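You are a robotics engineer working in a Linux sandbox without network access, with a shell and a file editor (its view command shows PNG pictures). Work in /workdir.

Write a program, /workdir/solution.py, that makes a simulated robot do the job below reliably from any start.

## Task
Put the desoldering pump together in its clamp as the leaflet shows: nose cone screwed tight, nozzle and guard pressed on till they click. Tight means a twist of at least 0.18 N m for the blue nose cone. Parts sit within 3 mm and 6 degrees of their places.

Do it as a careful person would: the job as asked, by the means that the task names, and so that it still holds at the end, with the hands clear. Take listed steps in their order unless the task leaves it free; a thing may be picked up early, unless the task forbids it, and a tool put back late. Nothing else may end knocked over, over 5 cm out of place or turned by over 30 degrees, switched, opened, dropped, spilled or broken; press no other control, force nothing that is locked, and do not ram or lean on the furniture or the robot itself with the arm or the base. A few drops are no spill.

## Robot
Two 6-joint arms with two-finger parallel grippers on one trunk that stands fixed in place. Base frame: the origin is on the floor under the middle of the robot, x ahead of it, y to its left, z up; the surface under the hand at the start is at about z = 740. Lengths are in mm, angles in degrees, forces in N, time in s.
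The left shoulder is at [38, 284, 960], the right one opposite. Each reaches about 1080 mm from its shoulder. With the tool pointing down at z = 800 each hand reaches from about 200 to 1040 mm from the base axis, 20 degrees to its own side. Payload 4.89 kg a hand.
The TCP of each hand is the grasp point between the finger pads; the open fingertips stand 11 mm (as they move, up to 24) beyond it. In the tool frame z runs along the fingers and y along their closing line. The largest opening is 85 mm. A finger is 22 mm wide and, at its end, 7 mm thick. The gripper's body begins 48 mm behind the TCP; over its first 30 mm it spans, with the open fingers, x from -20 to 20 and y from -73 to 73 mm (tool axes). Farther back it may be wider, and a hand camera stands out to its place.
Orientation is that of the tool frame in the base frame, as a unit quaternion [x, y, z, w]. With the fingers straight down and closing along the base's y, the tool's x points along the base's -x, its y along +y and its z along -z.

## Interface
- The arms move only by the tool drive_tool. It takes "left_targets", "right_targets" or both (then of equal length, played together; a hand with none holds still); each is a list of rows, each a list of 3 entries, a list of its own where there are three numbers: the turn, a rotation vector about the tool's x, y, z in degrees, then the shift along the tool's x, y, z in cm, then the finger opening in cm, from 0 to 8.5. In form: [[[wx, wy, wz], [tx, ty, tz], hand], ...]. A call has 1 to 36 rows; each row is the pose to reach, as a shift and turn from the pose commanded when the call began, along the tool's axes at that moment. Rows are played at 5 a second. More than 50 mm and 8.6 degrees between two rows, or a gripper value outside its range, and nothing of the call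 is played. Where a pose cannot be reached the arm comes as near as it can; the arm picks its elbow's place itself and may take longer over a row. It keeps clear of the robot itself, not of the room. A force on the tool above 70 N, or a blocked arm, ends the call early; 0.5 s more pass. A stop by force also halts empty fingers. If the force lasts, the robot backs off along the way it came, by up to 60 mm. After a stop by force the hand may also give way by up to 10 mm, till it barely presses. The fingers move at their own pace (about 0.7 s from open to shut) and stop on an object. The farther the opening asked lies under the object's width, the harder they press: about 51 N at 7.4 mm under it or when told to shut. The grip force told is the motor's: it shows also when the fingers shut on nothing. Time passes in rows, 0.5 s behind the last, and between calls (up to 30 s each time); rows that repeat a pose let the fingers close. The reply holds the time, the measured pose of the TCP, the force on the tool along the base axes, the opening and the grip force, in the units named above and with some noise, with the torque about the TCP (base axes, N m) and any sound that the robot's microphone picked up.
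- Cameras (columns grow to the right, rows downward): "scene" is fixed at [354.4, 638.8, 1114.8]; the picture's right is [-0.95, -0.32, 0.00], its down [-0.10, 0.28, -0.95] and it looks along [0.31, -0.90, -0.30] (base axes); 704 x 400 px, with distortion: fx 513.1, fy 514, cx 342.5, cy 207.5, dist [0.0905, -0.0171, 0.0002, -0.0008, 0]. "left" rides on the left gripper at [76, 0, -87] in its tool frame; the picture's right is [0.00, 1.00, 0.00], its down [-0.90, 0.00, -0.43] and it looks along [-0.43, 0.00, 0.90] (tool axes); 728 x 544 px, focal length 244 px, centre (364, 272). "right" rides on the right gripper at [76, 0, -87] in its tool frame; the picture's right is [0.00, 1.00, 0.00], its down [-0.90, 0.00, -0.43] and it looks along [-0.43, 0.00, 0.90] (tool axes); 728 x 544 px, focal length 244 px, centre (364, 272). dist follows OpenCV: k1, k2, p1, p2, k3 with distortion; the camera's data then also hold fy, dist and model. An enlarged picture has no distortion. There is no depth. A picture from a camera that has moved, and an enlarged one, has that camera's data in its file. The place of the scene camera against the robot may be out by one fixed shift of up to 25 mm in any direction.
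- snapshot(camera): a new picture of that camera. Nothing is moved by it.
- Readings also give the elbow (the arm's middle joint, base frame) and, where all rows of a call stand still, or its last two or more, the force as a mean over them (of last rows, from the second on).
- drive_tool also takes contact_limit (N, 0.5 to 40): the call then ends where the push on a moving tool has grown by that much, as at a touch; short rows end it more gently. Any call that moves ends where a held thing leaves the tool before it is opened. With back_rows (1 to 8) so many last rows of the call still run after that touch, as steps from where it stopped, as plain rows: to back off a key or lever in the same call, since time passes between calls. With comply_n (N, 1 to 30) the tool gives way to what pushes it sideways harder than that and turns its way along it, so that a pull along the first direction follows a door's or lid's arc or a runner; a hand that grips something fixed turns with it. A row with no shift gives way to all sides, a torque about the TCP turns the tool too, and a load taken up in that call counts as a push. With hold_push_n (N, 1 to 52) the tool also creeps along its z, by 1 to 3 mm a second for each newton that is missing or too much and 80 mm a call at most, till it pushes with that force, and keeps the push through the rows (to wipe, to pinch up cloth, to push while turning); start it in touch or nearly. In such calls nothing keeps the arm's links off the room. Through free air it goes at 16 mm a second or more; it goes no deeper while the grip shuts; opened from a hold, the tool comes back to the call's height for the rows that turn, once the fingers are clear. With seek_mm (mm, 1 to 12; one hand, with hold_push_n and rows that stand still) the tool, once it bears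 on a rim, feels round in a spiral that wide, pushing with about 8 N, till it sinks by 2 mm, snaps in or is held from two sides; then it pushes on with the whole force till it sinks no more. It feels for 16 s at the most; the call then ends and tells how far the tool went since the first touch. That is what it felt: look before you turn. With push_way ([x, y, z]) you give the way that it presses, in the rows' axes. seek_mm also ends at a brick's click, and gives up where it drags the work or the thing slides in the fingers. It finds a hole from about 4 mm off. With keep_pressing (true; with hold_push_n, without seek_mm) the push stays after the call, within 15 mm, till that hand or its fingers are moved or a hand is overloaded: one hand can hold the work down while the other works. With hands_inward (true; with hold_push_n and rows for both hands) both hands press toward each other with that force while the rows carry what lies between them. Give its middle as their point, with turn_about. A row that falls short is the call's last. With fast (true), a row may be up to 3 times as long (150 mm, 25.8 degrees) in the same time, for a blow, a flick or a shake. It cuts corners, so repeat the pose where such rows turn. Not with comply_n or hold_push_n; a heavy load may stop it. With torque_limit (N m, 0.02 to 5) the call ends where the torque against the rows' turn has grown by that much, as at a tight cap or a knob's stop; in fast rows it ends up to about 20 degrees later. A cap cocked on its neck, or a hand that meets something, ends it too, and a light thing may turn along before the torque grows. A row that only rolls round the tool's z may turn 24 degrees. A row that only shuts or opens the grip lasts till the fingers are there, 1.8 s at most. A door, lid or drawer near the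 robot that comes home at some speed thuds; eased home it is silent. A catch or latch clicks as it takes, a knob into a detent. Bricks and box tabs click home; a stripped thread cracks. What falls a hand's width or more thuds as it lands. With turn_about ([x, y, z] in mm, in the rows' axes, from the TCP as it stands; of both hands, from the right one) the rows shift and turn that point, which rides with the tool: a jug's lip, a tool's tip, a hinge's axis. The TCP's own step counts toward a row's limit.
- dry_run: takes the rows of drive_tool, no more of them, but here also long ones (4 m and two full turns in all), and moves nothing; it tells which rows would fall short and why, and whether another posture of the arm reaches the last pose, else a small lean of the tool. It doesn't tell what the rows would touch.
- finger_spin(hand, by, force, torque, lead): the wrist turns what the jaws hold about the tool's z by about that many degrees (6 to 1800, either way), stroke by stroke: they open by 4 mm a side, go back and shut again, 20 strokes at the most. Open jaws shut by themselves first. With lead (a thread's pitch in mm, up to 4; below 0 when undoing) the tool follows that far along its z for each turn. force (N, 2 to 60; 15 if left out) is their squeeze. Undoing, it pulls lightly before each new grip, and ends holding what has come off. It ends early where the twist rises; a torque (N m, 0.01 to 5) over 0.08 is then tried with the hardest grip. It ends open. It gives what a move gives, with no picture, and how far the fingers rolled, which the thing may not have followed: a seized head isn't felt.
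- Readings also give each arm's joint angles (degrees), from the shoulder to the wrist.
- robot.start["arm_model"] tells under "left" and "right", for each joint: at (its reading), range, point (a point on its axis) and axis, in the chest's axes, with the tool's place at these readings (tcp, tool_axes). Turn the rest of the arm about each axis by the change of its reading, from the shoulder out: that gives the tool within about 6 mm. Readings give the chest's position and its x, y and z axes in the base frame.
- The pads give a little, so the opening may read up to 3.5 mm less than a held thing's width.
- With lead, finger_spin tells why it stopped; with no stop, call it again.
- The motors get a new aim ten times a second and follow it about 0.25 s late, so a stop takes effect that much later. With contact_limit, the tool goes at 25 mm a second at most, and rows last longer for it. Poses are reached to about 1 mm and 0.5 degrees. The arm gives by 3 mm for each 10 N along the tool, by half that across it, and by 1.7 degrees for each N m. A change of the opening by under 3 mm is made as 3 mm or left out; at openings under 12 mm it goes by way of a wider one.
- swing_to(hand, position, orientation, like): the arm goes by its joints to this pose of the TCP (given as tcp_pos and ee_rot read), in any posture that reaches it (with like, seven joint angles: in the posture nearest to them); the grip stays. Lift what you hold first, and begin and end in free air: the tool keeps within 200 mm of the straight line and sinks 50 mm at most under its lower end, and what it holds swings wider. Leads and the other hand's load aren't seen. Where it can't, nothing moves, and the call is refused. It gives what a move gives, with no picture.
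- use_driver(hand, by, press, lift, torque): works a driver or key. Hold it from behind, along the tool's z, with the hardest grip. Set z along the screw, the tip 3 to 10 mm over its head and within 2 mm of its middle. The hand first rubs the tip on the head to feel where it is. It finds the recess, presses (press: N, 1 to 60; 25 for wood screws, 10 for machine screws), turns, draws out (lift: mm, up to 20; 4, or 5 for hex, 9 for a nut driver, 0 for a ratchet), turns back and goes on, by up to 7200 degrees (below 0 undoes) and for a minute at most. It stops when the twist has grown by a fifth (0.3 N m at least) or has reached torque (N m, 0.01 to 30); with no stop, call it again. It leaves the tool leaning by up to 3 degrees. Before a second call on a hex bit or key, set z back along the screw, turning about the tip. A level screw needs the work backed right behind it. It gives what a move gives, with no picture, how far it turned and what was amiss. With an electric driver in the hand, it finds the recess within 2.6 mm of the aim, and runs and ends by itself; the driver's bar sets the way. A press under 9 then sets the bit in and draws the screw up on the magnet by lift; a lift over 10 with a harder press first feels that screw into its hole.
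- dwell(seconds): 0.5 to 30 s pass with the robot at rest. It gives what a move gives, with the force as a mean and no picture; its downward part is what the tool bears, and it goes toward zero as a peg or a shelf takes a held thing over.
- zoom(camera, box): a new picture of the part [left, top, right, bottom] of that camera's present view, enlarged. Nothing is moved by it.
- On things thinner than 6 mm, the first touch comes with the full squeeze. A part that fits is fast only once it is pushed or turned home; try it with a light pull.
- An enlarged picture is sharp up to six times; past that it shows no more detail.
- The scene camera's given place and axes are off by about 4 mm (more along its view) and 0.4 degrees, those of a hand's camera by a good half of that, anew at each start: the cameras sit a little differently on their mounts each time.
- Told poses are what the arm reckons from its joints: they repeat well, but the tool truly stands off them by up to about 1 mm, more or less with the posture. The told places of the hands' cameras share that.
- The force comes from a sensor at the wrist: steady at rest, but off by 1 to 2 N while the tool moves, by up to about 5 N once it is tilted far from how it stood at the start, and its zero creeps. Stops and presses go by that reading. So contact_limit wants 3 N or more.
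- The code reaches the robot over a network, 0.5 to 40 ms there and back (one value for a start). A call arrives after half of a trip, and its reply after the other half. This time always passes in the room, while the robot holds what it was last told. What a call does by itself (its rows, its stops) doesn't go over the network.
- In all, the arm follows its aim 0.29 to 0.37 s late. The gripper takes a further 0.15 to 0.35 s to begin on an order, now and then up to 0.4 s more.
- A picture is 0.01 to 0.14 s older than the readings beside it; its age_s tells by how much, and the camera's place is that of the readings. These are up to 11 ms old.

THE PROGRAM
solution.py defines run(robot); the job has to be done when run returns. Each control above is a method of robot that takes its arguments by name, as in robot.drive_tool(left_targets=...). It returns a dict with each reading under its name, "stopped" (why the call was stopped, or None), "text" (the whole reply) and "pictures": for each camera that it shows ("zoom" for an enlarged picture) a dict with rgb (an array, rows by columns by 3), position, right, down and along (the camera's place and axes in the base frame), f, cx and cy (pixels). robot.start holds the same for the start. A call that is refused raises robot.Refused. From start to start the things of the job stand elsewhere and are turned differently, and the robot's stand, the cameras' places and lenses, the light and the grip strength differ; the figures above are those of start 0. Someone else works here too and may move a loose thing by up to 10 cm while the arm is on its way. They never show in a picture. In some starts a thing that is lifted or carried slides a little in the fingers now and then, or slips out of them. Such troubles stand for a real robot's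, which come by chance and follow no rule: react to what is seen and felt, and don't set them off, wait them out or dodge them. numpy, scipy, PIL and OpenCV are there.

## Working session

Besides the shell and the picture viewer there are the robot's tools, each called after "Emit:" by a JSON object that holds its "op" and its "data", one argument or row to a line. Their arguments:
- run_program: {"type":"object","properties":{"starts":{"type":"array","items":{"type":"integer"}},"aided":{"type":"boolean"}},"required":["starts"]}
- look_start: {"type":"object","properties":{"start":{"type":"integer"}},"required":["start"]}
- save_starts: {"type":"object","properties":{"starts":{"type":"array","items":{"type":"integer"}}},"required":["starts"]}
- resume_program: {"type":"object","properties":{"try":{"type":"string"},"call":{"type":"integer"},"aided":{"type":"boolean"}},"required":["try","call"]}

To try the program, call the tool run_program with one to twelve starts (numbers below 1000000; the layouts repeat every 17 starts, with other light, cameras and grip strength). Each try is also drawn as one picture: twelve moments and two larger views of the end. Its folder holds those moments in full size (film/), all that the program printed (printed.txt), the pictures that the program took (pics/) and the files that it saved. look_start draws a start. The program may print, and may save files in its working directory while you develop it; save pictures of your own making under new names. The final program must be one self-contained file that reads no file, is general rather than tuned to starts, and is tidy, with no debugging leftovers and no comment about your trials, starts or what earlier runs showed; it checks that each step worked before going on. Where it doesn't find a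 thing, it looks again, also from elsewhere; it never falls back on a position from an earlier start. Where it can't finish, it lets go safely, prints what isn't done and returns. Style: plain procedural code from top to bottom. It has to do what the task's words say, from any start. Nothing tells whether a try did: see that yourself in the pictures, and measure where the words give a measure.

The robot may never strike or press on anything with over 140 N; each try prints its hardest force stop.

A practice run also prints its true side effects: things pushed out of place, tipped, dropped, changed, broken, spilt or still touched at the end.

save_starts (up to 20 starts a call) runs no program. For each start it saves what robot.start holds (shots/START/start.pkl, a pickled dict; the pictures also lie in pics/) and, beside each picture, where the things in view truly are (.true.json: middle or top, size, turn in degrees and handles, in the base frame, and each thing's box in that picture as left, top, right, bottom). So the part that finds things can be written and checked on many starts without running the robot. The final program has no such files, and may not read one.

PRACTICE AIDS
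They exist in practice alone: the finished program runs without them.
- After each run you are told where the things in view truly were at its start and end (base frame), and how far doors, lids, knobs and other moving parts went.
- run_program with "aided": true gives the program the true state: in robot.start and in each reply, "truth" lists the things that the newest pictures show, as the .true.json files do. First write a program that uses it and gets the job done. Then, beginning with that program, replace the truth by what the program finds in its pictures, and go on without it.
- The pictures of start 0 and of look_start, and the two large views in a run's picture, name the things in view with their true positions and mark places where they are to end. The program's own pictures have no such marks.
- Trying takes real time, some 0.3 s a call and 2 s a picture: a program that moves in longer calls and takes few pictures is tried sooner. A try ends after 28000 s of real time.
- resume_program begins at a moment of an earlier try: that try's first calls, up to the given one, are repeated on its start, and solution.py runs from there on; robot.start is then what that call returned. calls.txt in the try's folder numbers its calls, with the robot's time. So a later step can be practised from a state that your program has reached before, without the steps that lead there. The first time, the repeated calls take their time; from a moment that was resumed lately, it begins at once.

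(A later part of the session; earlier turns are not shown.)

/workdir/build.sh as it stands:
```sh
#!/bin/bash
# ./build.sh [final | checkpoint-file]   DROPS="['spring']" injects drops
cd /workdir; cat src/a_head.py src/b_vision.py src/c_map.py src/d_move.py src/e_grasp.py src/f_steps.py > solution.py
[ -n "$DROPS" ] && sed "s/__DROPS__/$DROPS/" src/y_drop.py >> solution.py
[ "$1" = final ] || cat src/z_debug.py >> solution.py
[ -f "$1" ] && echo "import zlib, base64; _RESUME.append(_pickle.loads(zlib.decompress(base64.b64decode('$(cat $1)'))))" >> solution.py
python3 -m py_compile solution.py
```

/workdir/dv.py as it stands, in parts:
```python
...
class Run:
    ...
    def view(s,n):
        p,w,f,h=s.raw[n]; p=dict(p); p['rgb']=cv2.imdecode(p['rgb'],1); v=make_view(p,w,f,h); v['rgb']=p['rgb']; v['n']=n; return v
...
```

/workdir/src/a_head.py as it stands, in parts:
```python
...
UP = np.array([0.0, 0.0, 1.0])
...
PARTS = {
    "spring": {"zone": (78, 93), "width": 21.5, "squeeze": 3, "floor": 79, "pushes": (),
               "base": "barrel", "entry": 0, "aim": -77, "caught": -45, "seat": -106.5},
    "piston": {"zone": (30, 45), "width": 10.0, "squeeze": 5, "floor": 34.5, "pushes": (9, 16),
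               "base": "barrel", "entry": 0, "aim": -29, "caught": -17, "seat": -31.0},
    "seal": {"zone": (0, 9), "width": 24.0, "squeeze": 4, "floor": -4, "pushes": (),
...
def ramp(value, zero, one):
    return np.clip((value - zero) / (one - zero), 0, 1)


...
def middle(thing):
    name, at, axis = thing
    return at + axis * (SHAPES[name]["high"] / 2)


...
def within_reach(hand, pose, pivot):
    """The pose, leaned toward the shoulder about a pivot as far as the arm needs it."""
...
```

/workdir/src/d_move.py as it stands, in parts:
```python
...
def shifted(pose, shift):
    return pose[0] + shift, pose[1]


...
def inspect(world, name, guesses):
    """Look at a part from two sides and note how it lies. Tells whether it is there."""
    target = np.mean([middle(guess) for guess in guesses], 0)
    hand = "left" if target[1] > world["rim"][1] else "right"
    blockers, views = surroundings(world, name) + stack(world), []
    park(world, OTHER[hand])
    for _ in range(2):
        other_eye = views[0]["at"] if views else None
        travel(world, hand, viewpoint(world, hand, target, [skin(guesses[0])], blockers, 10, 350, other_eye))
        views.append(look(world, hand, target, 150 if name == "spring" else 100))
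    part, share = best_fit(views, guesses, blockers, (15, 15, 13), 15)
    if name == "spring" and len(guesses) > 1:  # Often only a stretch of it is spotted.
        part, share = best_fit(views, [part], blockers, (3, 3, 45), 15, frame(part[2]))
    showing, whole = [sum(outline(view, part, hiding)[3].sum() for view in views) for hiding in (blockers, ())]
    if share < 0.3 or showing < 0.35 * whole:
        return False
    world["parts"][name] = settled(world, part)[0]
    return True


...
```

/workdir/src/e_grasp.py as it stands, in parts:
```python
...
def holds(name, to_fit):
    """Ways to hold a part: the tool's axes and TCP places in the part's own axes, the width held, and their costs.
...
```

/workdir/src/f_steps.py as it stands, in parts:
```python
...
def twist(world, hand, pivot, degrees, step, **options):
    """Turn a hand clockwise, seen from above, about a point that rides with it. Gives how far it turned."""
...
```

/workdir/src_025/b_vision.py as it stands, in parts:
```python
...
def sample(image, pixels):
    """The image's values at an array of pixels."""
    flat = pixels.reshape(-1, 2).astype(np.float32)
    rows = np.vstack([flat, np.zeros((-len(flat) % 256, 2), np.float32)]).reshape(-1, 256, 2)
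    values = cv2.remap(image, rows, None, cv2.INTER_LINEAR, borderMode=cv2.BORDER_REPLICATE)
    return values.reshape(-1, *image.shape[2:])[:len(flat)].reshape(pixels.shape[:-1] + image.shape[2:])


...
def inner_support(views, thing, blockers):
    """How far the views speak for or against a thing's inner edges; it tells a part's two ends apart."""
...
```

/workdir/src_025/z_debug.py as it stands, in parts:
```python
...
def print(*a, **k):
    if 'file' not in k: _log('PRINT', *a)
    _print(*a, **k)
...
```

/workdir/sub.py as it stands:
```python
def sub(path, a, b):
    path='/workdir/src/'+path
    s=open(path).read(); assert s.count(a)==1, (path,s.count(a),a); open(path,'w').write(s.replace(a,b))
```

```bash
cd /workdir && cat src/e_grasp.py
```

```text
# ---------------------------------------------------------------- picking up and putting down

def holds_along(zone, width, rotation, floor):
    """Places of the TCP (in a part's own axes) at which the pads hold a line of points, and how well they do."""
    across, deep = np.meshgrid(np.arange(-12, 12.1, 1.5), (1.1, 2.3, 3.6, 5.2, 7, 9, 12, 16))
    centres = np.column_stack([across.ravel(), 0 * across.ravel(), tip_depth(width) - deep.ravel()])
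    places = zone.mean(0) - centres @ rotation.T
    local = (zone - places[:, None]) @ rotation
    within = np.minimum(PAD_HALF_WIDTH - abs(local[..., 0]), tip_depth(width) - local[..., 2])
    quality = np.minimum(ramp(within, 0, 3.5).sum(1) / min(len(zone), 28), 1) - abs(centres[:, 0]) / 150
    quality -= 0.04 * abs(rotation[0, 2]) * np.maximum(0, 0.28 * width - deep.ravel())
    fingers = places[:, None] + finger_points(width) @ rotation.T
    fouls = ((fingers[..., 2] < floor) & (np.hypot(fingers[..., 0], fingers[..., 1]) < 28)).any(1)
    usable = (quality > 0.25) & ~fouls
    return places[usable], quality[usable]


@functools.lru_cache(maxsize=None)
def holds(name, to_fit):
    """Ways to hold a part: the tool's axes and TCP places in the part's own axes, the width held, and their costs.

    To fit it, the fingers must stay clear of the barrel. Just to lay it elsewhere, any hold will do.
    """
    part, high = PARTS[name], SHAPES[name]["high"]
    zone, width = (part["zone"], part["width"])
    if not to_fit and name in ("spring", "piston"):
        zone, width = {"spring": ((35, 58), width), "piston": ((18, 30), 24.2)}[name]
    spine, families = np.arange(zone[0] + 0.25, zone[1], 0.5)[:, None] * UP, []
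    for pitch in (0, 8, 16, 30, 45, 60, 70, 80, 90) if to_fit else range(-165, 181, 15):
        places, quality = holds_along(spine, width, pointing(0, pitch), part["floor"] if to_fit else -np.inf)
        families.append((pointing(0, pitch), places, width, abs(pitch) / 60 * to_fit + 3 * (1 - quality)))
    if not to_fit and high < 60:
        by_ends = np.array([[0.0, 0, 1], [1, 0, 0], [0, 1, 0]])
        end_face = UP * high / 2 + np.linspace(-2, 2, 9)[:, None] * level(0)
        places, quality = holds_along(end_face, high, by_ends, -np.inf)
        families.append((by_ends, places, high, 0.5 + 3 * (1 - quality)))
    return [family for family in families if len(family[1])]


def placed(axes, origin, hold):
    """The hand's pose for a hold, when the part has these axes and this origin."""
    return origin + axes @ hold[0], axes @ hold[1]


def barrel_turns(world, hand, hold, low, high):
    """Turns about the barrel at which a hold can go from high to low (heights over the rim), each with a cost."""
    heights = cv2.dilate(height_map(world, surroundings(world)), disc(21))
    natural, turns = heading(world["rim"] - shoulder(hand)), {}
    for yaw in range(-180, 180, 6):
        poses = [placed(turn(UP, yaw), world["rim"] + UP * height, hold) for height in (low, high)]
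        crossing = SIDE[hand] * poses[0][1][1, 2] > 0.4
        if not crossing and all(reachable(hand, pose, 10) for pose in poses):
            points = hand_hull(hand, poses[0], 45, 14)
            if (points[:, 2] - heights[cells(points)]).min() > 10:
                turns[yaw] = abs((yaw - natural + 180) % 360 - 180)
    return {yaw: cost + 25 * sum((yaw + off + 180) % 360 - 180 not in turns for off in (-12, -6, 6, 12))
            for yaw, cost in turns.items()}


def free_spot(world, part):
    """The nearest place to a part with bare table all round it."""
    free = world["bare"] & (height_map(world, surroundings(world, part[0])) == TABLE)
    room = cv2.distanceTransform(free.astype(np.uint8), cv2.DIST_L2, 5)
    places = map_points(TABLE)
    cost = np.linalg.norm(places - middle(part), axis=2) + 10 * np.maximum(0, 90 - room)
    cost += 3 * np.maximum(0, abs(places[..., 0] - 610) - 140)
    return places[np.unravel_index(cost.argmin(), cost.shape)]


def laying_pose(world, hand, name, hold, spot):
    """The pose in which a hold lays its part on the table so that it can be taken well, or None."""
    heights = cv2.dilate(height_map(world, surroundings(world, name) + stack(world)), disc(13))
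    away, choices = heading(spot - shoulder(hand)), []
    lying = [(level(away + off), abs(off) / 90) for off in range(-90, 91, 30)]
    for axis, cost in {"seal": [(UP, 0), (-UP, 0)], "gasket": [(UP, 0), (-UP, 0)]}.get(name, lying):
        part = centred(name, spot, axis)
        origin = part[1] + UP * (TABLE - skin(part)[:, 2].min())
        for spin in range(0, 360, 15):
            pose = placed(frame(axis) @ turn(UP, spin), origin, hold)
            lean = angle(pose[1][:, 2], -UP)
            if lean < 50 and reachable(hand, pose) and reachable(hand, shifted(pose, UP * 50)):
                points = hand_hull(hand, pose, world["opening"][hand], 14)
                if (points[:, 2] - heights[cells(points)]).min() > -1.5:
                    choices.append((cost + lean / 10 + abs(solve_arm(hand, pose)[0][5]) / 180, pose))
    return min(choices, key=lambda entry: entry[0])[1] if choices else None


def alike(first, second):
    return np.linalg.norm(first[0] - second[0]) < 80 and turn_between(first[1], second[1]) < 10


def effort(world, grasp):
    """What speaks against a grasp: a twisted wrist, reaching across, a long way there, and having missed with it."""
    hand, pose = grasp["hand"], grasp["pose"]
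    missed = sum(1 + (miss["opening"] <= grasp["opening"]) for miss in world["misses"] if alike(miss["pose"], pose))
    return (abs(solve_arm(hand, pose)[0][5]) / 200 + 0.6 * (SIDE[hand] * (pose[0] - world["rim"])[1] < 0)
            + 0.8 * (not alike(hand_pose(world, hand), pose)) + missed)


def grasp_options(world, part, to_fit, tight=False):
    """Grasps of a part at which the hand touches nothing else, each as a dict with its cost.

    For a tight place they are sought in finer steps and with hardly any room to spare.
    """
    name, at, axis = part
    heights = cv2.erode(height_map(world, surroundings(world, name) + stack(world)), disc(3 if tight else 1))
    sunk, near = cv2.erode(heights, disc(3)), np.dstack([cv2.dilate(heights, disc(size)) for size in (3, 7, 11)])
    wide, options = cv2.dilate(heights, disc(11)), []
    across = unit(np.cross(axis, UP)) if abs(axis[2]) < 0.99 else frame(axis)[:, 1]
    for (rotation, places, width, costs), spin in itertools.product(holds(name, to_fit), range(0, 360, 4 if tight else 15)):
        axes = np.column_stack([np.cross(across, axis), across, axis]) @ turn(UP, spin)
        tool, points = axes @ rotation, at + places @ axes.T
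        lean = angle(tool[:, 2], -UP)
        if lean > 50 or abs(tool[2, 1]) > (0.6 if tight else 0.4):
            continue
        ends = [shifted((points[0], tool), shift) for shift in (UP * 45, -45 * tool[:, 2], 0)]
        hands = [hand for hand in SIDE if SIDE[hand] * (at - world["rim"])[1] > -150
                 and all(reachable(hand, end, 12) for end in ends)]
        shut = points[:, None] + finger_points(width) @ tool.T
        clear = (shut[..., 2] > sunk[cells(shut)] + 0.6).all(1)
        for gap, gap_cost in ((7, 0), (4, 0.4), (2, 1.2)):
            fingers = points[:, None] + finger_points(width + 2 * gap) @ tool.T
            margins = (fingers[..., 2:] > near[cells(fingers)] + 0.6).all(1).sum(1) * clear
            totals = costs + np.array([np.inf, 2, 0.6, 0])[margins] + gap_cost + lean / 20 + 3 * abs(tool[2, 1])
            best = totals.argmin()
            for hand in hands if totals[best] < np.inf else ():
                pose = points[best], tool
                hull = hand_hull(hand, pose, width + 2 * gap, 14)
                hull = hull[(hull - pose[0]) @ tool[:, 2] < tip_depth(width) - 38]
                swept = np.vstack([hull - back * tool[:, 2] for back in (0, 15, 30, 45)])
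                if (swept[:, 2] > wide[cells(swept)] + 2).all():
                    option = {"hand": hand, "pose": pose, "part": part, "to_fit": to_fit,
                              "hold": (places[best], rotation), "width": width, "opening": width + 2 * gap}
                    options.append({**option, "cost": totals[best] + effort(world, option)})
    return sorted(options, key=lambda option: option["cost"])


def plan_grasp(world, part):
    """The best grasp with which a part can be fitted or, failing that, laid down in a better way or place."""
    name, failed = part[0], set()
    readings = [part] + [(name, top_of(part), -part[2])] * (name in REVERSIBLE)
    options = [option for reading in readings for option in grasp_options(world, reading, True)]
    for option in sorted(options, key=lambda option: option["cost"]):
        key = option["hand"], option["hold"][1].tobytes()
        if key not in failed:
            if len(barrel_turns(world, option["hand"], option["hold"], PARTS[name]["aim"], PARTS[name]["entry"] + 22)) > 3:
                return option
            failed.add(key)
    options = grasp_options(world, part, False) or grasp_options(world, part, False, tight=True)
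    if not options:
        del world["parts"][name]
        raise Setback(f"there is no room to take hold of the {name}")
    spot = free_spot(world, part)
    turning = (option for option in options[:40] if laying_pose(world, option["hand"], name, option["hold"], spot))
    return next(turning, options[0])


def look_closely(world, hand, name):
    """Measure a part, and the holders next to it, from just in front of it."""
    part = world["parts"].pop(name)
    view = look(world, hand, middle(part), 120 if name == "spring" else 85)
    resting = settled(world, part)[1]
    blockers = surroundings(world) + stack(world)
    upright = abs(part[2][2]) == 1
    tilt = 0 if upright else (0.2, 0.2, 5) if name == "spring" else 5
    found, share = best_fit([view], [part], blockers, (6, 6, 0 if resting or name == "spring" else 3), tilt)
    if share < (0.25 if name == "spring" else 0.33):
        raise Setback(f"the {name} is not where it was")
    # One view from above does not show well where the ends of a standing spring are.
    part = part if name == "spring" and upright else found
    for board in world["boards"]:
        for key, holder in board["holders"].items():
            if holder[0] in COLOURS and 10 < np.linalg.norm((middle(part) - holder[1])[:2]) < 50:
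                refit, share = best_fit([view], [holder], [part], (4, 4, 0), 0)
                board["holders"][key] = refit if share > 0.4 else holder
    world["parts"][name] = settled(world, part)[0]


def comes_loose(world, hand):
    """Lift what the fingers hold by a little, and go back if it pulls something else along."""
    start = world["aim"][hand]
    if move(world, hand, shifted(start, UP * 7), 1.5, contact_limit=7):
        return True
    move(world, hand, start, 1.5)
    return False


def pick_up(world, name):
    """Take a part off the table. Gives the grasp that was used."""
    grasp = plan_grasp(world, world["parts"][name])
    for _ in range(3):
        hand, ready = grasp["hand"], backed_off(grasp["pose"], 45)
        park(world, OTHER[hand])
        world["opening"][hand] = max(grasp["opening"], 50.0)
        travel(world, hand, ready)
        look_closely(world, hand, name)
        grasp = plan_grasp(world, world["parts"][name])
        if grasp["hand"] == hand and turn_between(ready[1], grasp["pose"][1]) < 20:
            break
    else:
        raise Setback(f"no steady plan for taking the {name}")
    del world["parts"][name]
    world["opening"][hand] = grasp["opening"]
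    move(world, hand, backed_off(grasp["pose"], 35), 5)
    move(world, hand, grasp["pose"], 3, contact_limit=6)
    if np.linalg.norm(hand_pose(world, hand)[0] - grasp["pose"][0]) < 3.5:
        set_fingers(world, hand, grasp["width"] - (PARTS[name]["squeeze"] if grasp["to_fit"] else 3))
        if gripping(world, hand) and -4 < world["reply"][hand + "_opening"] - grasp["width"] < 2.5:
            _, at, axis = into_tool(hand_pose(world, hand), grasp["part"])
            midplane = [1, abs(axis[1]) > 0.5, 1]
            if comes_loose(world, hand):
                world["held"][hand] = name, at * midplane, unit(axis * midplane)
                move(world, hand, shifted(world["aim"][hand], UP * 38), 8)
                check_grip(world, hand, name)
                return grasp
        set_fingers(world, hand, grasp["opening"])
    move(world, hand, backed_off(grasp["pose"], 45), 10)
    world["misses"].append(grasp)
    raise Setback(f"the fingers did not get hold of the {name}")


def let_go(world, hand, gap):
    """Open the fingers by a gap on each side and draw the hand back."""
    set_fingers(world, hand, min(WIDE_OPEN, round(world["reply"][hand + "_opening"] + 2 * gap)))
    world["held"][hand], world["setbacks in hand"] = None, 0
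    pose = backed_off(hand_pose(world, hand), 45)
    move(world, hand, within_reach(hand, pose, pose[0]), 8)


def hold_of(held):
    """The hold (TCP and tool axes, in the part's own axes) that goes with a part as it sits in the fingers."""
    _, at, axis = held
    across = np.array([0.0, 1.0, 0.0]) if abs(axis[1]) < 0.7 else np.array([1.0, 0.0, 0.0])
    across = unit(across - (across @ axis) * axis)
    rotation = np.array([np.cross(across, axis), across, axis])
    return -rotation @ at, rotation


def lay_down(world, hand):
    """Put the held part gently on a free spot of the table."""
    held = world["held"][hand]
    spot = free_spot(world, from_tool(hand_pose(world, hand), held))
    pose = laying_pose(world, hand, held[0], hold_of(held), spot)
    if pose is None:
        pose = spot, hand_pose(world, hand)[1]
        pose = shifted(pose, UP * (TABLE - skin(from_tool(pose, held))[:, 2].min()))
    park(world, OTHER[hand])
    travel(world, hand, shifted(pose, UP * 35))
    move(world, hand, shifted(pose, UP * 8), 5, contact_limit=5)
    move(world, hand, shifted(pose, -UP * 3), 1.2, contact_limit=4)
    let_go(world, hand, 6)
```

```bash
cd /workdir && cat src/f_steps.py; cat sub.py
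```

```text
# ---------------------------------------------------------------- work at the barrel

def watch(world, hand, focus, part):
    """Pictures of the barrel's top, and of a part there, from the working hand and from the other one.

    Both views are shifted to agree on the barrel, so that the part is measured against it finely.
    """
    things, other = stack(world), OTHER[hand]
    points = np.vstack([skin(thing) for thing in things])
    marks = [points[points[:, 2] > points[:, 2].max() - 20], skin(part)]
    position, rotation = hand_pose(world, hand)
    if not world["held"][hand] and (angle(rotation[:, 2], -UP) > 13 or np.linalg.norm(position - focus) > 130):
        park(world, other)
        world["opening"][hand] = 50.0
        travel(world, hand, viewpoint(world, hand, focus, marks, (), 0, 210, None))
    pose = viewpoint(world, other, focus, marks, (), 38, 290, camera_place(hand_pose(world, hand)))
    if np.linalg.norm(pose[0] - hand_pose(world, other)[0]) > 30:
        world["opening"][other] = WIDE_OPEN
        travel(world, other, pose)
    views = [look(world, each, focus, 130 if part[0] == "spring" else 95) for each in (hand, other)]
    guesses = things, slide(views, things, [part], (10, 10, 0))[1]
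    share, views, rim = max((agree_on(views, guess, [part]) for guess in guesses), key=lambda entry: entry[0])
    if share < 0.3:
        raise Setback("the barrel is not where it was")
    world["rim"] = rim
    return views


def measure_held(world, hand, views):
    """Note how a part sits in the fingers: about as expected, unless the views speak clearly for a slip."""
    pose, things, tilt = hand_pose(world, hand), stack(world), (0.3, 5, 0.3)
    name, at, axis = from_tool(pose, world["held"][hand])
    grip = at + axis * np.mean(PARTS[name]["zone"])
    swings = [turn(pose[1][:, 1], slip) for slip in (0, -5, 5, -12, 12, -22, 22, -35, 35)]
    guesses = [(name, grip + swing @ (at - grip), swing @ axis) for swing in swings]
    slipped, slipped_share = best_fit(views, guesses, things, (9, 1, 9), tilt, pose[1])
    kept, kept_share = best_fit(views, guesses[:1], things, 0.9, tilt, pose[1])
    if max(kept_share, slipped_share) < 0.33:
        raise Setback(f"the {name} is not to be made out in the fingers")
    world["held"][hand] = into_tool(pose, slipped if slipped_share > kept_share + 0.05 else kept)


def held_part(world, hand):
    return from_tool(hand_pose(world, hand), world["held"][hand])


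def held_height(world, hand):
    return held_part(world, hand)[1][2] - RIM


def seat_centre(world, name):
    return next(top_of(base) for base in stack(world) if base[0] == PARTS[name]["base"])[:2]


def over_seat(world, hand, height):
    """The nearest pose that stands the held part upright over its seat, at a height over the rim."""
    position, rotation = hand_pose(world, hand)
    name, at, axis = held_part(world, hand)
    righting = turn(np.cross(axis, UP), angle(axis, UP))
    return np.r_[seat_centre(world, name), RIM + height] + righting @ (position - at), righting @ rotation


def bring_over(world, hand, name):
    """Hold the part upright just over its seat, as measured from both hands."""
    part = PARTS[name]
    for hover in (18, 11, 11, 11):
        hold, height = hold_of(world["held"][hand]), part["entry"] + hover
        turns = barrel_turns(world, hand, hold, part["aim"], height)
        if not turns:
            lay_down(world, hand)
            raise Setback(f"the {name} sat badly in the fingers")
        if hover == 18 or not all(reachable(hand, over_seat(world, hand, end)) for end in (height, part["aim"])):
            park(world, OTHER[hand])
            travel(world, hand, placed(turn(UP, min(turns, key=turns.get)), world["rim"] + UP * height, hold))
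        else:
            move(world, hand, over_seat(world, hand, height), 5)
        check_grip(world, hand, name)
        expected = held_part(world, hand)
        measure_held(world, hand, watch(world, hand, expected[1] + UP * (20 if name == "spring" else 0), expected))
        _, at, axis = held_part(world, hand)
        if np.linalg.norm(at[:2] - seat_centre(world, name)) < 4 and angle(axis, UP) < 4:
            return
    raise Setback(f"the {name} does not keep still in the fingers")


def push(world, hand, force, aside=0.0, sway=0.0):
    """Push straight down with a force, if asked while moving aside and circling there. Gives how far the hand sank."""
    pose, before = shifted(world["aim"][hand], aside), hand_pose(world, hand)[0][2]
    circling = [shifted(pose, sway * level(way)) for way in range(0, 360, 45) if sway]
    drive(world, hand, [pose] * 6 + circling + [pose] * 3, hold_push_n=force, push_way=(pose[1].T @ -UP).tolist())
    return before - hand_pose(world, hand)[0][2]


def note_mounted(world, name, height=-np.inf):
    """Note a part as upright on the barrel, in its seat or at a height above that."""
    world["mounted"][name] = name, UP * max(height, PARTS[name]["seat"]), UP


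def set_on(world, hand, name):
    """Lower the held part into its place, push it in if it is a push fit, and let go."""
    part = PARTS[name]
    bring_over(world, hand, name)
    move(world, hand, over_seat(world, hand, part["entry"] + 4), 3)
    world["clicked"] = False
    for height, step in ((max(part["aim"], part["entry"] - 8), 1.2), (part["aim"], 2.5)):
        if held_height(world, hand) > height + 1:
            if not move(world, hand, over_seat(world, hand, height), step, contact_limit=4):
                break
    check_grip(world, hand, name)
    if held_height(world, hand) > part["caught"]:
        raise Setback(f"the {name} did not go in")
    view = look(world, OTHER[hand], world["rim"], 95)
    if slide([view], stack(world), [held_part(world, hand)], 3)[0] < 0.3:
        raise Setback("the barrel has moved")
    for force in part["pushes"]:
        if not world["clicked"] and held_height(world, hand) > part["seat"] + (0.5 if name == "piston" else -2):
            push(world, hand, force)
    note_mounted(world, name, held_height(world, hand) if name != "spring" else part["seat"])
    let_go(world, hand, 7)


def look_at_seat(world, hand, name):
    """Measure and note how a part sits on the barrel: upright, unless the views speak clearly against that."""
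    part, mounted = PARTS[name], world["mounted"]
    _, offset, axis = noted = mounted.pop(name)
    expected = name, world["rim"] + offset, axis
    try:
        views = watch(world, hand, world["rim"] + UP * np.clip(middle(expected)[2] - RIM, 0, 48), expected)
    except Setback:
        mounted[name] = noted
        raise
    lowest = part["aim"] - 4 if name == "spring" else part["seat"]
    guesses = [(name, world["rim"] + UP * height, UP) for height in np.arange(lowest, part["caught"] + 3, 4)]
    found, share = best_fit(views, guesses, stack(world), (1, 1, 2), 4)
    if name == "spring" and share < 0.45:
        found, share = (name, world["rim"] + UP * part["seat"], UP), float(ripple(views[0], world["rim"]) > 2.8)
    if share < 0.6:
        axes = [UP] + [turn(level(way), tilt) @ UP for way in range(0, 360, 45) for tilt in (18, 38)]
        guesses = [(name, world["rim"] + UP * height, axis) for axis in axes for height in (part["caught"], part["entry"])]
        askew, askew_share = best_fit(views, guesses, stack(world), 8, 12)
        if askew_share > max(share + 0.12, 0.45):
            found, share = askew, askew_share
    if share < 0.35:
        raise Setback(f"the {name} is not on the barrel")
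    mounted[name] = name, found[1] - world["rim"], found[2]
    return found


def from_above(world, holds_by_pitch, low, high, span):
    """The hand, hold and turns with which work from above can be done most upright over a span of turning."""
    for hold in holds_by_pitch:
        for hand in sorted(SIDE, key=lambda hand: np.linalg.norm(hand_pose(world, hand)[0] - world["rim"])):
            turns = barrel_turns(world, hand, hold, low, high)
            if len(turns) > span / 6:
                return hand, hold, turns
    raise Setback("the barrel is out of reach")


def press(world, part):
    """Press a part home with the fingertips, harder and harder, keeping its top over its seat. Gives the hand."""
    name, length = part[0], SHAPES[part[0]]["high"]
    opening, edge = {"piston": (0.0, 3), "seal": (13.0, 9), "nozzle": (0.0, 2), "guard": (0.0, 7)}[name]
    tips = [(-pointing(0, pitch) @ [edge * (pitch > 0), 0, tip_depth(opening)], pointing(0, pitch)) for pitch in LEANS]
    top, home = top_of(part), RIM + PARTS[name]["seat"] + length
    hand, hold, turns = from_above(world, tips, home - RIM, top[2] - RIM + 25, 12)
    pose = placed(turn(UP, min(turns, key=turns.get)), top, hold)
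    world["opening"][hand] = opening
    travel(world, hand, shifted(pose, UP * 25))
    if not move(world, hand, shifted(pose, UP * 5), 3, contact_limit=5):
        raise Setback(f"the fingers met something above the {name}")
    if move(world, hand, shifted(pose, UP * (home - top[2] - 6)), 1.2, contact_limit=4):
        raise Setback(f"the fingers did not meet the {name}")
    outward = unit((top - shoulder(hand)) * [1, 1, 0])
    for force in range(PRESS_STEP, 6 * PRESS_STEP, PRESS_STEP):
        righting = np.r_[seat_centre(world, name) - top[:2], 0] * (name in CLICKING and force == 2 * PRESS_STEP)
        sway = (force - 12) / 25 * (name in CLICKING and force > 2 * PRESS_STEP)
        sunk = push(world, hand, force, righting - outward * OUTWARD_GIVE * PRESS_STEP, sway)
        landed = sunk < 0.5 and hand_pose(world, hand)[0][2] - hold[0][2] < home + 2
        if world["clicked"] or (landed and name not in CLICKING):
            break
    move(world, hand, shifted(hand_pose(world, hand), UP * 40), 8)
    world["opening"][hand] = 50.0
    move(world, hand, within_reach(hand, shifted(pose, UP * 35), top), 8)
    return hand


def twist(world, hand, pivot, degrees, step, **options):
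    """Turn a hand clockwise, seen from above, about a point that rides with it. Gives how far it turned."""
    (position, rotation), before = world["aim"][hand], hand_pose(world, hand)[1]
    shares = np.linspace(0, 1, int(abs(degrees) / step) + 2)[1:].tolist() + [1, 1]
    if "hold_push_n" in options:
        options["push_way"] = (rotation.T @ -UP).tolist()
    drive(world, hand, [(position, turn(UP, -degrees * share) @ rotation) for share in shares],
          turn_about=pivot.tolist(), **options)
    return turn_between(before, hand_pose(world, hand)[1])


def screw(world, cone):
    """Run the nose cone down its thread stroke by stroke, then tighten it. Gives the hand and the torque reached.

    The clamp stands loose, so the last strokes are slow and press it firmly onto the table.
    """
    part, at = PARTS["nose cone"], cone[1].copy()
    grips = [(UP * (part["floor"] + 2 + PAD_HALF_WIDTH * np.sin(np.radians(pitch)))
              - pointing(0, pitch) @ [0, 0, tip_depth(part["width"])], pointing(0, pitch)) for pitch in LEANS]
    hand, hold, turns = from_above(world, grips, part["seat"], 35, 80)
    first = last = min(turns, key=turns.get)
    for _ in range(12):
        first, last = first + 6 * (first + 6 in turns), last - 6 * (last - 6 in turns)
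    pivot = hold[1].T @ (UP * 15 - hold[0])
    park(world, OTHER[hand])
    world["opening"][hand] = part["width"] + 14
    travel(world, hand, placed(turn(UP, first), at + UP * 35, hold))
    for _ in range(25):
        if not move(world, hand, placed(turn(UP, first), at, hold), 3, contact_limit=6):
            raise Setback("the fingers met something on the way to the nose cone")
        idle, to_go = world["reply"][hand + "_torque"][2], (at[2] - RIM - part["seat"]) * 360 / THREAD_PITCH
        set_fingers(world, hand, part["width"] - (4 if to_go > 190 else 8))
        check_grip(world, hand, "nose cone")
        if to_go > 190:
            stroke = twist(world, hand, pivot, min(first - last, to_go - 160), 8, hold_push_n=6, comply_n=1, torque_limit=0.13)
        else:
            push(world, hand, CLAMP_PUSH)
            stroke = twist(world, hand, pivot, min(first - last, 64), 2, hold_push_n=CLAMP_PUSH, torque_limit=0.13)
        if world["reply"]["stopped"] or to_go < -400:
            break
        position, rotation = hand_pose(world, hand)
        at = np.r_[(at + position + rotation @ pivot)[:2] / 2, at[2] - THREAD_PITCH * stroke / 360]
        set_fingers(world, hand, part["width"] + 12)
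        twist(world, hand, pivot, -stroke, 8)
    torque = 0.0
    if to_go - stroke > 450:  # It binds too early, so it is turned back to find its thread anew.
        twist(world, hand, pivot, -stroke - 20, 4, hold_push_n=4)
    else:
        set_fingers(world, hand, part["width"] - 8)
        push(world, hand, CLAMP_PUSH)
        for _ in range(8):
            if torque < TIGHTENING_TORQUE:
                twist(world, hand, pivot, 1.2, 2, hold_push_n=CLAMP_PUSH)
                torque = max(torque, world["reply"][hand + "_torque"][2] - idle)
    let_go(world, hand, 7)
    return hand, torque


def drive_home(world, hand, name):
    """See how a part sits, and press or screw it as far as it needs. One that is askew or stuck is taken off again."""
    worked = name not in CLICKING + ("nose cone",)
    for efforts in range(4):
        if name in CLICKING and world["clicked"]:
            note_mounted(world, name)
            return
        part = look_at_seat(world, hand, name)
        off = part[1] - world["rim"] - UP * PARTS[name]["seat"]
        aside, tilt = np.linalg.norm(off[:2]), angle(part[2], UP)
        if worked and aside < 2.5 and tilt < 5 and off[2] < (0.6 if name in CLICKING else 2):
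            return
        if aside > 4 or tilt > 12 or name in ("spring", "gasket") or (efforts == 2 and off[2] > 6):
            take_off(world, part)
            raise Setback(f"the {name} sat askew")
        if name == "nose cone":
            hand, torque = screw(world, part)
            worked = torque > LEAST_TORQUE
        else:
            hand, worked = press(world, part), True
        if worked:
            note_mounted(world, name)
    raise Setback(f"the {name} does not go home")


def take_off(world, part):
    """Take a part off the barrel again. If that fails, it still counts as being there."""
    name = part[0]
    noted, world["parts"][name] = world["mounted"].pop(name), part
    try:
        pick_up(world, name)
    except Setback:
        world["mounted"][name] = noted
        world["parts"].pop(name, None)
        raise


# ---------------------------------------------------------------- the job

def fetch(world, name):
    """Find a part and take it so that it can be fitted, laying it elsewhere first if need be. Gives the hand."""
    for _ in range(3):
        for other in PARTS:
            if other not in world["mounted"] and other not in world["parts"]:
                if not find_part(world, other, other == name) and other == name:
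                    raise Setback(f"the {name} is not to be found")
        grasp = pick_up(world, name)
        if grasp["to_fit"]:
            return grasp["hand"]
        lay_down(world, grasp["hand"])
        survey(world)
    raise Setback(f"the {name} does not come to lie well")


def fit_part(world, name):
    """Get a part onto the barrel and home, from wherever it now is."""
    survey(world)
    hand = next((hand for hand in SIDE if world["held"][hand]), None)
    if hand and world["setbacks in hand"] > 2:
        lay_down(world, hand)
        survey(world)
        hand = None
    if name not in world["mounted"]:
        hand = hand or fetch(world, name)
        set_on(world, hand, name)
    drive_home(world, hand or "left", name)
    world["home"].append(name)
    world["clicked"], world["misses"] = False, []


def prepare(world, hand):
    survey(world)
    calibrate(world, hand)


def stand_clear(world):
    """After a setback: lift what is held off the barrel, note what the fingers have lost, and let go of what is fixed."""
    for hand in SIDE:
        held = world["held"][hand]
        over_barrel = held and np.linalg.norm(held_part(world, hand)[1][:2] - world["rim"][:2]) < 40
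        if held and gripping(world, hand):
            world["setbacks in hand"] += 1
            rise = PARTS[held[0]]["entry"] + 20 - held_height(world, hand)
            if over_barrel and rise > 0:
                move(world, hand, shifted(hand_pose(world, hand), UP * rise), 8)
        elif held or gripping(world, hand):
            if over_barrel:
                note_mounted(world, held[0])
            let_go(world, hand, 5)


def persist(world, step, subject):
    """Carry a step out, taking it up again after each setback. Tells whether it came to its end."""
    for _ in range(ATTEMPTS):
        try:
            step(world, subject)
            return True
        except (Setback, world["robot"].Refused) as trouble:
            print(f"{subject}: {trouble}")
            stand_clear(world)
    return False


def run(robot):
    world = {"robot": robot, "reply": robot.start, "white": {}, "fix": dict.fromkeys(SIDE, np.zeros(6)),
             "opening": dict.fromkeys(SIDE, WIDE_OPEN), "held": dict.fromkeys(SIDE), "clicked": False,
             "rim": np.array([680.0, 0.0, RIM]), "ground": np.full(MAP_SIZE, CLUTTER_TOP, np.float32),
             "boards": [], "parts": {}, "mounted": {}, "home": [], "misses": [], "setbacks in hand": 0}
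    world["aim"] = {hand: hand_pose(world, hand) for hand in SIDE}
    for step, subject in [(prepare, hand) for hand in SIDE] + [(fit_part, name) for name in PARTS]:
        if not persist(world, step, subject):
            break
    for hand in SIDE:
        if world["held"][hand]:
            persist(world, lay_down, hand)
    for hand in sorted(SIDE, key=lambda hand: -np.linalg.norm(hand_pose(world, hand)[0] - world["rim"])):
        persist(world, park, hand)
    missing = [name for name in PARTS if name not in world["home"]]
    print("Not fitted: " + ", ".join(missing) if missing else "The pump is together.")
def sub(path, a, b):
    path='/workdir/src/'+path
    s=open(path).read(); assert s.count(a)==1, (path,s.count(a),a); open(path,'w').write(s.replace(a,b))
```

```bash
cd /workdir && cp -r src src_027 && awk 'length>120 {print FILENAME":"FNR": "$0}' src/[a-f]_*.py; sed -n 255,270p src/b_vision.py
```

```text
src/a_head.py:205:     """Joint angles for a tool pose (elbow up), the reach left over, and the places of the wrist's housings and the elbow."""
src/b_vision.py:70:             "glossy blue": lambda: 0.5 * ramp(warmth, 0.0, -0.08) * ramp(blue, 0.03, 0.08) + 0.5 * ramp(blue, 0.12, 0.22),
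src/b_vision.py:186:             within, without = [sample(image, (grid.reshape(-1, 1, 2) + side * outward[outermost]) * scale + pixels[outermost])
src/d_move.py:123:     """Poses that lead to a goal: directly if the way is clear, else up, across and down again. None if there are none."""
src/d_move.py:128:         first, last = [within_reach(hand, shifted(end, UP * (cruise - end[0][2])), end[0]) if cruise > end[0][2] else end
src/d_move.py:314:     on_peg = [[(name, board["rests"][name], UP)] for board in world["boards"] if name == "spring" and name in board["rests"]]
src/e_grasp.py:111:     for (rotation, places, width, costs), spin in itertools.product(holds(name, to_fit), range(0, 360, 4 if tight else 15)):
src/e_grasp.py:147:             if len(barrel_turns(world, option["hand"], option["hold"], PARTS[name]["aim"], PARTS[name]["entry"] + 22)) > 3:
src/f_steps.py:141:         guesses = [(name, world["rim"] + UP * height, axis) for axis in axes for height in (part["caught"], part["entry"])]
src/f_steps.py:223:             stroke = twist(world, hand, pivot, min(first - last, to_go - 160), 8, hold_push_n=6, comply_n=1, torque_limit=0.13)
src/f_steps.py:323:     """After a setback: lift what is held off the barrel, note what the fingers have lost, and let go of what is fixed."""
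def support(views, group, blockers):
    """The share of a group's silhouettes that the views bear out by an edge and by colour."""
    votes = [np.zeros(10)]
    for view, (thing, hiding) in itertools.product(views, members(group, blockers)):
        tolerance = 1.0 if thing[0] == "spring" else 0.45
        _, offset, weight, _, colour, _ = match(view, thing, hiding, 1.5 * tolerance)
        votes.append((abs(offset) < tolerance) * ramp(weight, 0, 0.15) * (0.4 + 0.6 * colour))
    return np.concatenate(votes).mean()


def inner_support(views, thing, blockers):
    """How far the views speak for or against a thing's inner edges; it tells a part's two ends apart."""
    votes, count = 0.0, 10
    for view in views:
        _, offset, weight, _, _, outermost = match(view, thing, blockers, 0.45, inner=True)
        votes += ((abs(offset) < 0.4) * ramp(weight, 0, 0.2) - 0.3)[~outermost].sum()
```

```bash
cd /workdir && cat > /tmp/ed.py <<'EOF'
import sys; sys.path.insert(0,'/workdir')
from sub import sub
sub('a_head.py','"""Joint angles for a tool pose (elbow up), the reach left over, and the places of the wrist\'s housings and the elbow."""',
 '"""Joint angles for a tool pose (elbow up), the reach left over, and where the wrist\'s housings and elbow are."""')
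sub('b_vision.py','''            "glossy blue": lambda: 0.5 * ramp(warmth, 0.0, -0.08) * ramp(blue, 0.03, 0.08) + 0.5 * ramp(blue, 0.12, 0.22),''',
'''            "glossy blue": lambda: (ramp(warmth, 0.0, -0.08) * ramp(blue, 0.03, 0.08) + ramp(blue, 0.12, 0.22)) / 2,''')
sub('b_vision.py','''            within, without = [sample(image, (grid.reshape(-1, 1, 2) + side * outward[outermost]) * scale + pixels[outermost])
                               for side in (-1, 1)]
''','''            edges = grid.reshape(-1, 1, 2) * scale + pixels[outermost]
            within, without = [sample(image, edges + side * outward[outermost]) for side in (-scale, scale)]
''')
sub('d_move.py','"""Poses that lead to a goal: directly if the way is clear, else up, across and down again. None if there are none."""',
 '"""Poses that lead to a goal, if there are any: directly if the way is clear, else up, across and down again."""')
sub('d_move.py','''        first, last = [within_reach(hand, shifted(end, UP * (cruise - end[0][2])), end[0]) if cruise > end[0][2] else end
                       for end in (start, goal)]
''','''        first, last = [within_reach(hand, shifted(end, UP * (cruise - end[0][2])), end[0])
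                       if cruise > end[0][2] else end for end in (start, goal)]
''')
sub('d_move.py','''    on_peg = [[(name, board["rests"][name], UP)] for board in world["boards"] if name == "spring" and name in board["rests"]]
    if any(inspect(world, name, guesses) for guesses in on_peg):
''','''    rests = [board["rests"][name] for board in world["boards"] if name in board["rests"]]
    if name == "spring" and any(inspect(world, name, [(name, rest, UP)]) for rest in rests):
''')
sub('d_move.py','''    if share < 0.3 or showing < 0.35 * whole:''','''    if min(share, share + inner_support(views, part, blockers) + 0.03) < 0.3 or showing < 0.35 * whole:''')
sub('e_grasp.py','''    for (rotation, places, width, costs), spin in itertools.product(holds(name, to_fit), range(0, 360, 4 if tight else 15)):
''','''    spins = range(0, 360, 4 if tight else 15)
    for (rotation, places, width, costs), spin in itertools.product(holds(name, to_fit), spins):
''')
sub('e_grasp.py','''    name, failed = part[0], set()
''','''    name, failed = part[0], set()
    low, high = PARTS[name]["aim"], PARTS[name]["entry"] + 22
''')
sub('e_grasp.py','''option["hold"], PARTS[name]["aim"], PARTS[name]["entry"] + 22)) > 3:''','''option["hold"], low, high)) > 3:''')
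sub('f_steps.py','''        guesses = [(name, world["rim"] + UP * height, axis) for axis in axes for height in (part["caught"], part["entry"])]
''','''        guesses = [(name, world["rim"] + UP * part[height], axis) for axis in axes for height in ("caught", "entry")]
''')
sub('f_steps.py','''            stroke = twist(world, hand, pivot, min(first - last, to_go - 160), 8, hold_push_n=6, comply_n=1, torque_limit=0.13)
''','''            stroke = twist(world, hand, pivot, min(first - last, to_go - 160), 8,
                           hold_push_n=6, comply_n=1, torque_limit=0.13)
''')
sub('f_steps.py','"""After a setback: lift what is held off the barrel, note what the fingers have lost, and let go of what is fixed."""',
 '"""After a setback: lift what is held off the barrel, note what the fingers lost, and let go of what is fixed."""')
EOF
python3 /tmp/ed.py && awk 'length>120 {print FILENAME":"FNR": "$0}' src/[a-f]_*.py; cat src/z_debug.py; ls; ls v | head -30
```

```text
# ---- debugging wrapper
import sys as _sys, time as _time, pickle as _pickle, traceback as _tb
np.set_printoptions(precision=1, suppress=True, linewidth=200)
_LOG = open('log.txt', 'w'); _D = {'n': 0, 'world': None, 'views': [], 'depth': 0}
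def _log(*a):
    w = _D['world']; print('%6.1f' % (w['reply']['t'] if w else 0), ' ' * _D['depth'], *a, file=_LOG, flush=True)
def _s(x):
    if isinstance(x, tuple) and len(x) == 3 and isinstance(x[0], str): return '<%s %s tilt %.1f hd %.0f>' % (x[0], x[1], angle(x[2], UP), heading(x[2]))
    if isinstance(x, dict) and 'cost' in x: return 'grasp(%s cost %.1f fit %s at %s lean %.0f pitch %.0f hold %s open %.0f)' % (x['hand'], x['cost'], x['to_fit'], x['pose'][0], angle(x['pose'][1][:, 2], -UP), np.degrees(np.arctan2(x['hold'][1][0, 2], -x['hold'][1][2, 2])), x['hold'][0], x['opening'])
    if isinstance(x, dict): return ''
    if isinstance(x, list): return '[%d]' % len(x)
    if isinstance(x, tuple): return '(' + ', '.join(_s(y) for y in x) + ')'
    if isinstance(x, np.ndarray) and x.ndim == 2: return ''
    if isinstance(x, (float, np.floating)): return '%.2f' % x
    return str(x)
def _wrap(name, before=True):
    f = globals()[name]
    def g(*a, **k):
        if before: _log(name, *[_s(x) for x in a]); _D['depth'] += 1
        try: r = f(*a, **k)
        finally: _D['depth'] -= before
        if r is not None or not before: _log('=' if before else name, _s(r))
        return r
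    globals()[name] = g
for _n in 'calibrate inspect pick_up lay_down set_on press screw look_at_seat'.split(): _wrap(_n)
for _n in 'plan_grasp spot_barrel fit_camera'.split(): _wrap(_n, False)
_look, _best_fit, _drive, _survey, _run, _persist = look, best_fit, drive, survey, run, persist
def look(world, hand, point, size):
    _D['world'] = world; v = _look(world, hand, point, size); v['n'] = _D['n']; _D['n'] += 1; return v
_make_view = make_view
def make_view(picture, white, fix, hands):
    v = _make_view(picture, white, fix, hands); v['rgb'] = picture['rgb']
    _D['views'].append(({k: (cv2.imencode('.jpg', x, [1, 97])[1] if k == 'rgb' else x) for k, x in picture.items()}, white, fix, hands)); return v
_watch, _agree_on = watch, agree_on
def agree_on(views, group, blockers):
    r = _agree_on(views, group, blockers); _D['agree'].append(r); return r
def watch(world, hand, focus, part):
    old, things, _D['agree'] = world['rim'], stack(world), []
    try: return _watch(world, hand, focus, part)
    finally:
        if _D['agree']:
            sup, views, rim = max(_D['agree'], key=lambda e: e[0])
            _log('watch', [v['n'] for v in views], 'rim', rim, 'moved', rim - old, 'sup %.2f' % sup)
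            for th, hiding in members([(n, at + rim - old, ax) for n, at, ax in things], [part]): _D.setdefault('fits', []).append(([(v['n'], v['at'], v['axes']) for v in views], [], hiding, 0, 0, th, sup))
def best_fit(views, guesses, blockers, reach, tilt, axes=BASE_AXES):
    th, sup = _best_fit(views, guesses, blockers, reach, tilt, axes)
    _log('fit', [v['n'] for v in views], _s(th), 'mid', middle(th), 'sup %.2f' % sup, 'moved', th[1] - guesses[0][1] if len(guesses) < 10 else '')
    _D.setdefault('fits', []).append(([(v['n'], v['at'], v['axes']) for v in views], guesses, blockers, reach, tilt, th, sup))
    return th, sup
def drive(world, hand, poses, **o):
    _D['world'] = world; ok = _drive(world, hand, poses, **o); r = world['reply']
    if set(o) - {'turn_about'} or not ok or r.get('heard') or len(poses) == 3:
        _log('drive', hand[0], len(poses), r[hand + '_tcp_pos'], 'off', np.array(r[hand + '_tcp_pos']) - poses[-1][0], 'F', r[hand + '_ft_force'], 'Tz', r[hand + '_torque'][2], 'op', r[hand + '_opening'], r[hand + '_gripper_force'], {k: v for k, v in o.items() if k not in ('push_way', 'turn_about')}, (r['stopped'] or '')[:90], 'HEARD ' + str(r['heard']) if r.get('heard') else '')
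    return ok
def survey(world):
    _survey(world); _log('survey rim', world['rim'], 'boards', [(b['kind'], b['centre'], round(b['yaw'])) for b in world['boards']], 'known', list(world['parts']))
_print = print
def print(*a, **k):
    if 'file' not in k: _log('PRINT', *a)
    _print(*a, **k)
class _Counter:
    def __init__(self, robot): self.robot, self.start, self.Refused = robot, robot.start, robot.Refused
    def __getattr__(self, name):
        f = getattr(self.robot, name)
        def g(*a, **k): _D['calls'] = _D.get('calls', 0) + 1; return f(*a, **k)
        return g
def persist(world, step, subject):
    import zlib, base64
    _D['world'] = world
    if _RESUME:
        if (step.__name__, subject) != _RESUME[0][0]: return True
        world.update(_RESUME.pop()[1]); _log('resumed')
    _log('STEP', step.__name__, subject, 'after call', _D.get('calls', 0))
    open('ck_%s_%s.txt' % (step.__name__, subject.replace(' ', '')), 'w').write(base64.b64encode(zlib.compress(_pickle.dumps(((step.__name__, subject), {k: v for k, v in world.items() if k not in ('robot', 'reply', 'views')})))).decode())
    return _persist(world, step, subject)
_RESUME = []
def run(robot):
    t = _time.time()
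    try: _run(_Counter(robot))
    except Exception: _log(_tb.format_exc()); raise
    finally:
        _log('real %.0f s, cpu %.0f s, %d pictures' % (_time.time() - t, _time.process_time(), _D['n']))
        _pickle.dump((_D['views'], _D.get('fits'), {k: v for k, v in _D['world'].items() if k not in ('robot', 'reply', 'views')}), open('dbg.pkl', 'wb'))
__pycache__
build.sh
cal.py
data.py
dv.py
e1.py
fix.pkl
k0.py
lg.sh
lib0.py
log.txt
mont.py
pics
rect.py
runs
shots
showp.py
shp.py
solution.py
src
src_022
src_023
src_025
src_027
st.py
start0
sub.py
t1.py
t10.py
t11.py
t12.py
t13.py
t14.py
t15.py
t16.py
t17.py
t18.py
t19.py
t2.py
t20.py
t21.py
t22.py
t23.py
t24.py
t25.py
t26.py
t27.py
t28.py
t29.py
t3.py
t30.py
t31.py
t32.py
t33.py
t4.py
t5.py
t6.py
t7.py
t8.py
t9.py
tab.py
tv.py
v
v0.py
x1.py
a.png
b.png
fit_gasket.png
fit_guard.png
fit_nosecone.png
fit_nozzle.png
fit_piston.png
fit_seal.png
fit_spring.png
insp.pkl
left.png
m.png
right.png
```

```bash
cd /workdir && cat > /tmp/ed.py <<'EOF'
import sys; sys.path.insert(0,'/workdir')
from sub import sub
sub('d_move.py','''    if min(share, share + inner_support(views, part, blockers) + 0.03) < 0.3 or showing < 0.35 * whole:''','''    if share + min(0, inner_support(views, part, blockers)) < 0.3 or showing < 0.35 * whole:''')
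EOF
python3 /tmp/ed.py; cat t33.py
```

```text
from dv import *
import glob, multiprocessing as mp
def job(d):
    r=Run(d); out=[]
    fits=[f for f in r.fits if isinstance(f[3],tuple) and f[3] in ((15,15,13),(3,3,45))]
    for f in fits:
        views=[r.view(n) for n,_,_ in f[0]]; th,b=f[5],f[2]
        sh,vs,_=agree_on(views,[th],b)
        out.append((d,f[0][0][0],th[0],f[6],support(vs,[th],b),inner_support(vs,th,b),middle(th).round(),sh))
    return out
if __name__=='__main__':
    ds=[d[5:] for d in sorted(glob.glob('runs/02[4-7]_*'))]
    with mp.Pool(4) as p: res=sum(p.map(job,ds),[])
    pickle.dump(res,open('v/insp.pkl','wb'))
    import matplotlib; matplotlib.use('Agg'); import matplotlib.pyplot as plt
    fig,ax=plt.subplots(2,4,figsize=(16,8))
    for a,n in zip(ax.flat,PARTS):
        x=np.array([(e[3],e[4],e[5]) for e in res if e[2]==n]); a.scatter(x[:,0],x[:,1]+x[:,2],s=8); a.set_title(n); a.grid()
    plt.tight_layout(); plt.savefig('v/m.png',dpi=80)
```

```bash
cd /workdir && ./build.sh && cat > t34.py <<'EOF'
from dv import *
import glob, multiprocessing as mp
def job(d):
    r=Run(d); out=[]
    fits=[f for f in r.fits if isinstance(f[3],tuple) and f[3] in ((15,15,13),(3,3,45))]
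    for f in fits:
        views=[r.view(n) for n,_,_ in f[0]]; th,b=f[5],f[2]
        out.append((d,f[0][0][0],th[0],round(float(f[6]),2),round(float(inner_support(views,th,b)),2),middle(th).round()))
    return out
if __name__=='__main__':
    ds=[d[5:] for d in sorted(glob.glob('runs/02[4-7]_*'))]
    with mp.Pool(4) as p: res=sum(p.map(job,ds),[])
    print(len(res))
    for e in sorted(res,key=lambda e:e[3]+min(0,e[4])):
        if e[3]>=0.3 and e[3]+min(0,e[4])<0.42: print(e)
EOF
timeout 550 python3 t34.py
```

```text
626
('027_start104', 98, 'seal', 0.32, -0.18, array([762.,  51., 748.]))
('027_start104', 94, 'seal', 0.36, -0.21, array([762.,  52., 748.]))
('027_start104', 86, 'seal', 0.36, -0.2, array([762.,  52., 748.]))
('027_start104', 102, 'seal', 0.42, -0.23, array([762.,  52., 748.]))
('027_start104', 82, 'seal', 0.39, -0.2, array([762.,  52., 747.]))
('027_start104', 90, 'seal', 0.34, -0.14, array([765.,  57., 747.]))
('027_start104', 76, 'seal', 0.43, -0.19, array([762.,  52., 747.]))
('027_start106', 129, 'nozzle', 0.31, -0.04, array([787., 320., 748.]))
('027_start111', 50, 'spring', 0.32, 0.0, array([623., 316., 759.]))
('026_start85', 39, 'spring', 0.34, 0.0, array([746.,  68., 764.]))
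('025_start94', 57, 'spring', 0.35, 0.0, array([620., 260., 766.]))
('026_start99', 63, 'piston', 0.36, 0.25, array([691.,  53., 763.]))
('026_start99', 111, 'piston', 0.36, 0.23, array([691.,  53., 763.]))
('026_start99', 127, 'piston', 0.36, 0.23, array([690.,  53., 763.]))
('026_start99', 79, 'piston', 0.37, 0.27, array([690.,  54., 762.]))
('025_start94', 57, 'spring', 0.38, 0.0, array([619., 262., 769.]))
('026_start99', 95, 'piston', 0.38, 0.26, array([691.,  53., 762.]))
('026_start99', 143, 'piston', 0.38, 0.24, array([691.,  53., 763.]))
('027_start111', 63, 'piston', 0.38, 0.02, array([717., 144., 749.]))
('025_start94', 41, 'spring', 0.39, 0.0, array([621., 262., 770.]))
('025_start94', 41, 'spring', 0.39, 0.0, array([621., 262., 770.]))
('026_start93', 50, 'spring', 0.39, 0.0, array([709.,  -9., 750.]))
('026_start99', 159, 'piston', 0.39, 0.25, array([691.,  53., 762.]))
('027_start107', 41, 'spring', 0.4, 0.0, array([633., 190., 760.]))
('026_start91', 47, 'spring', 0.41, 0.0, array([858., 120., 748.]))
('026_start91', 47, 'spring', 0.41, 0.0, array([858., 120., 748.]))
```

```bash
cd /workdir && ./build.sh final && wc -l solution.py && grep -n "_log\|pickle\|open(\|truth\|DROP" solution.py; awk 'length>120' solution.py; python3 -m pyflakes solution.py 2>&1 | head
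```

```text
1757 solution.py
python3.13: No module named pyflakes
```

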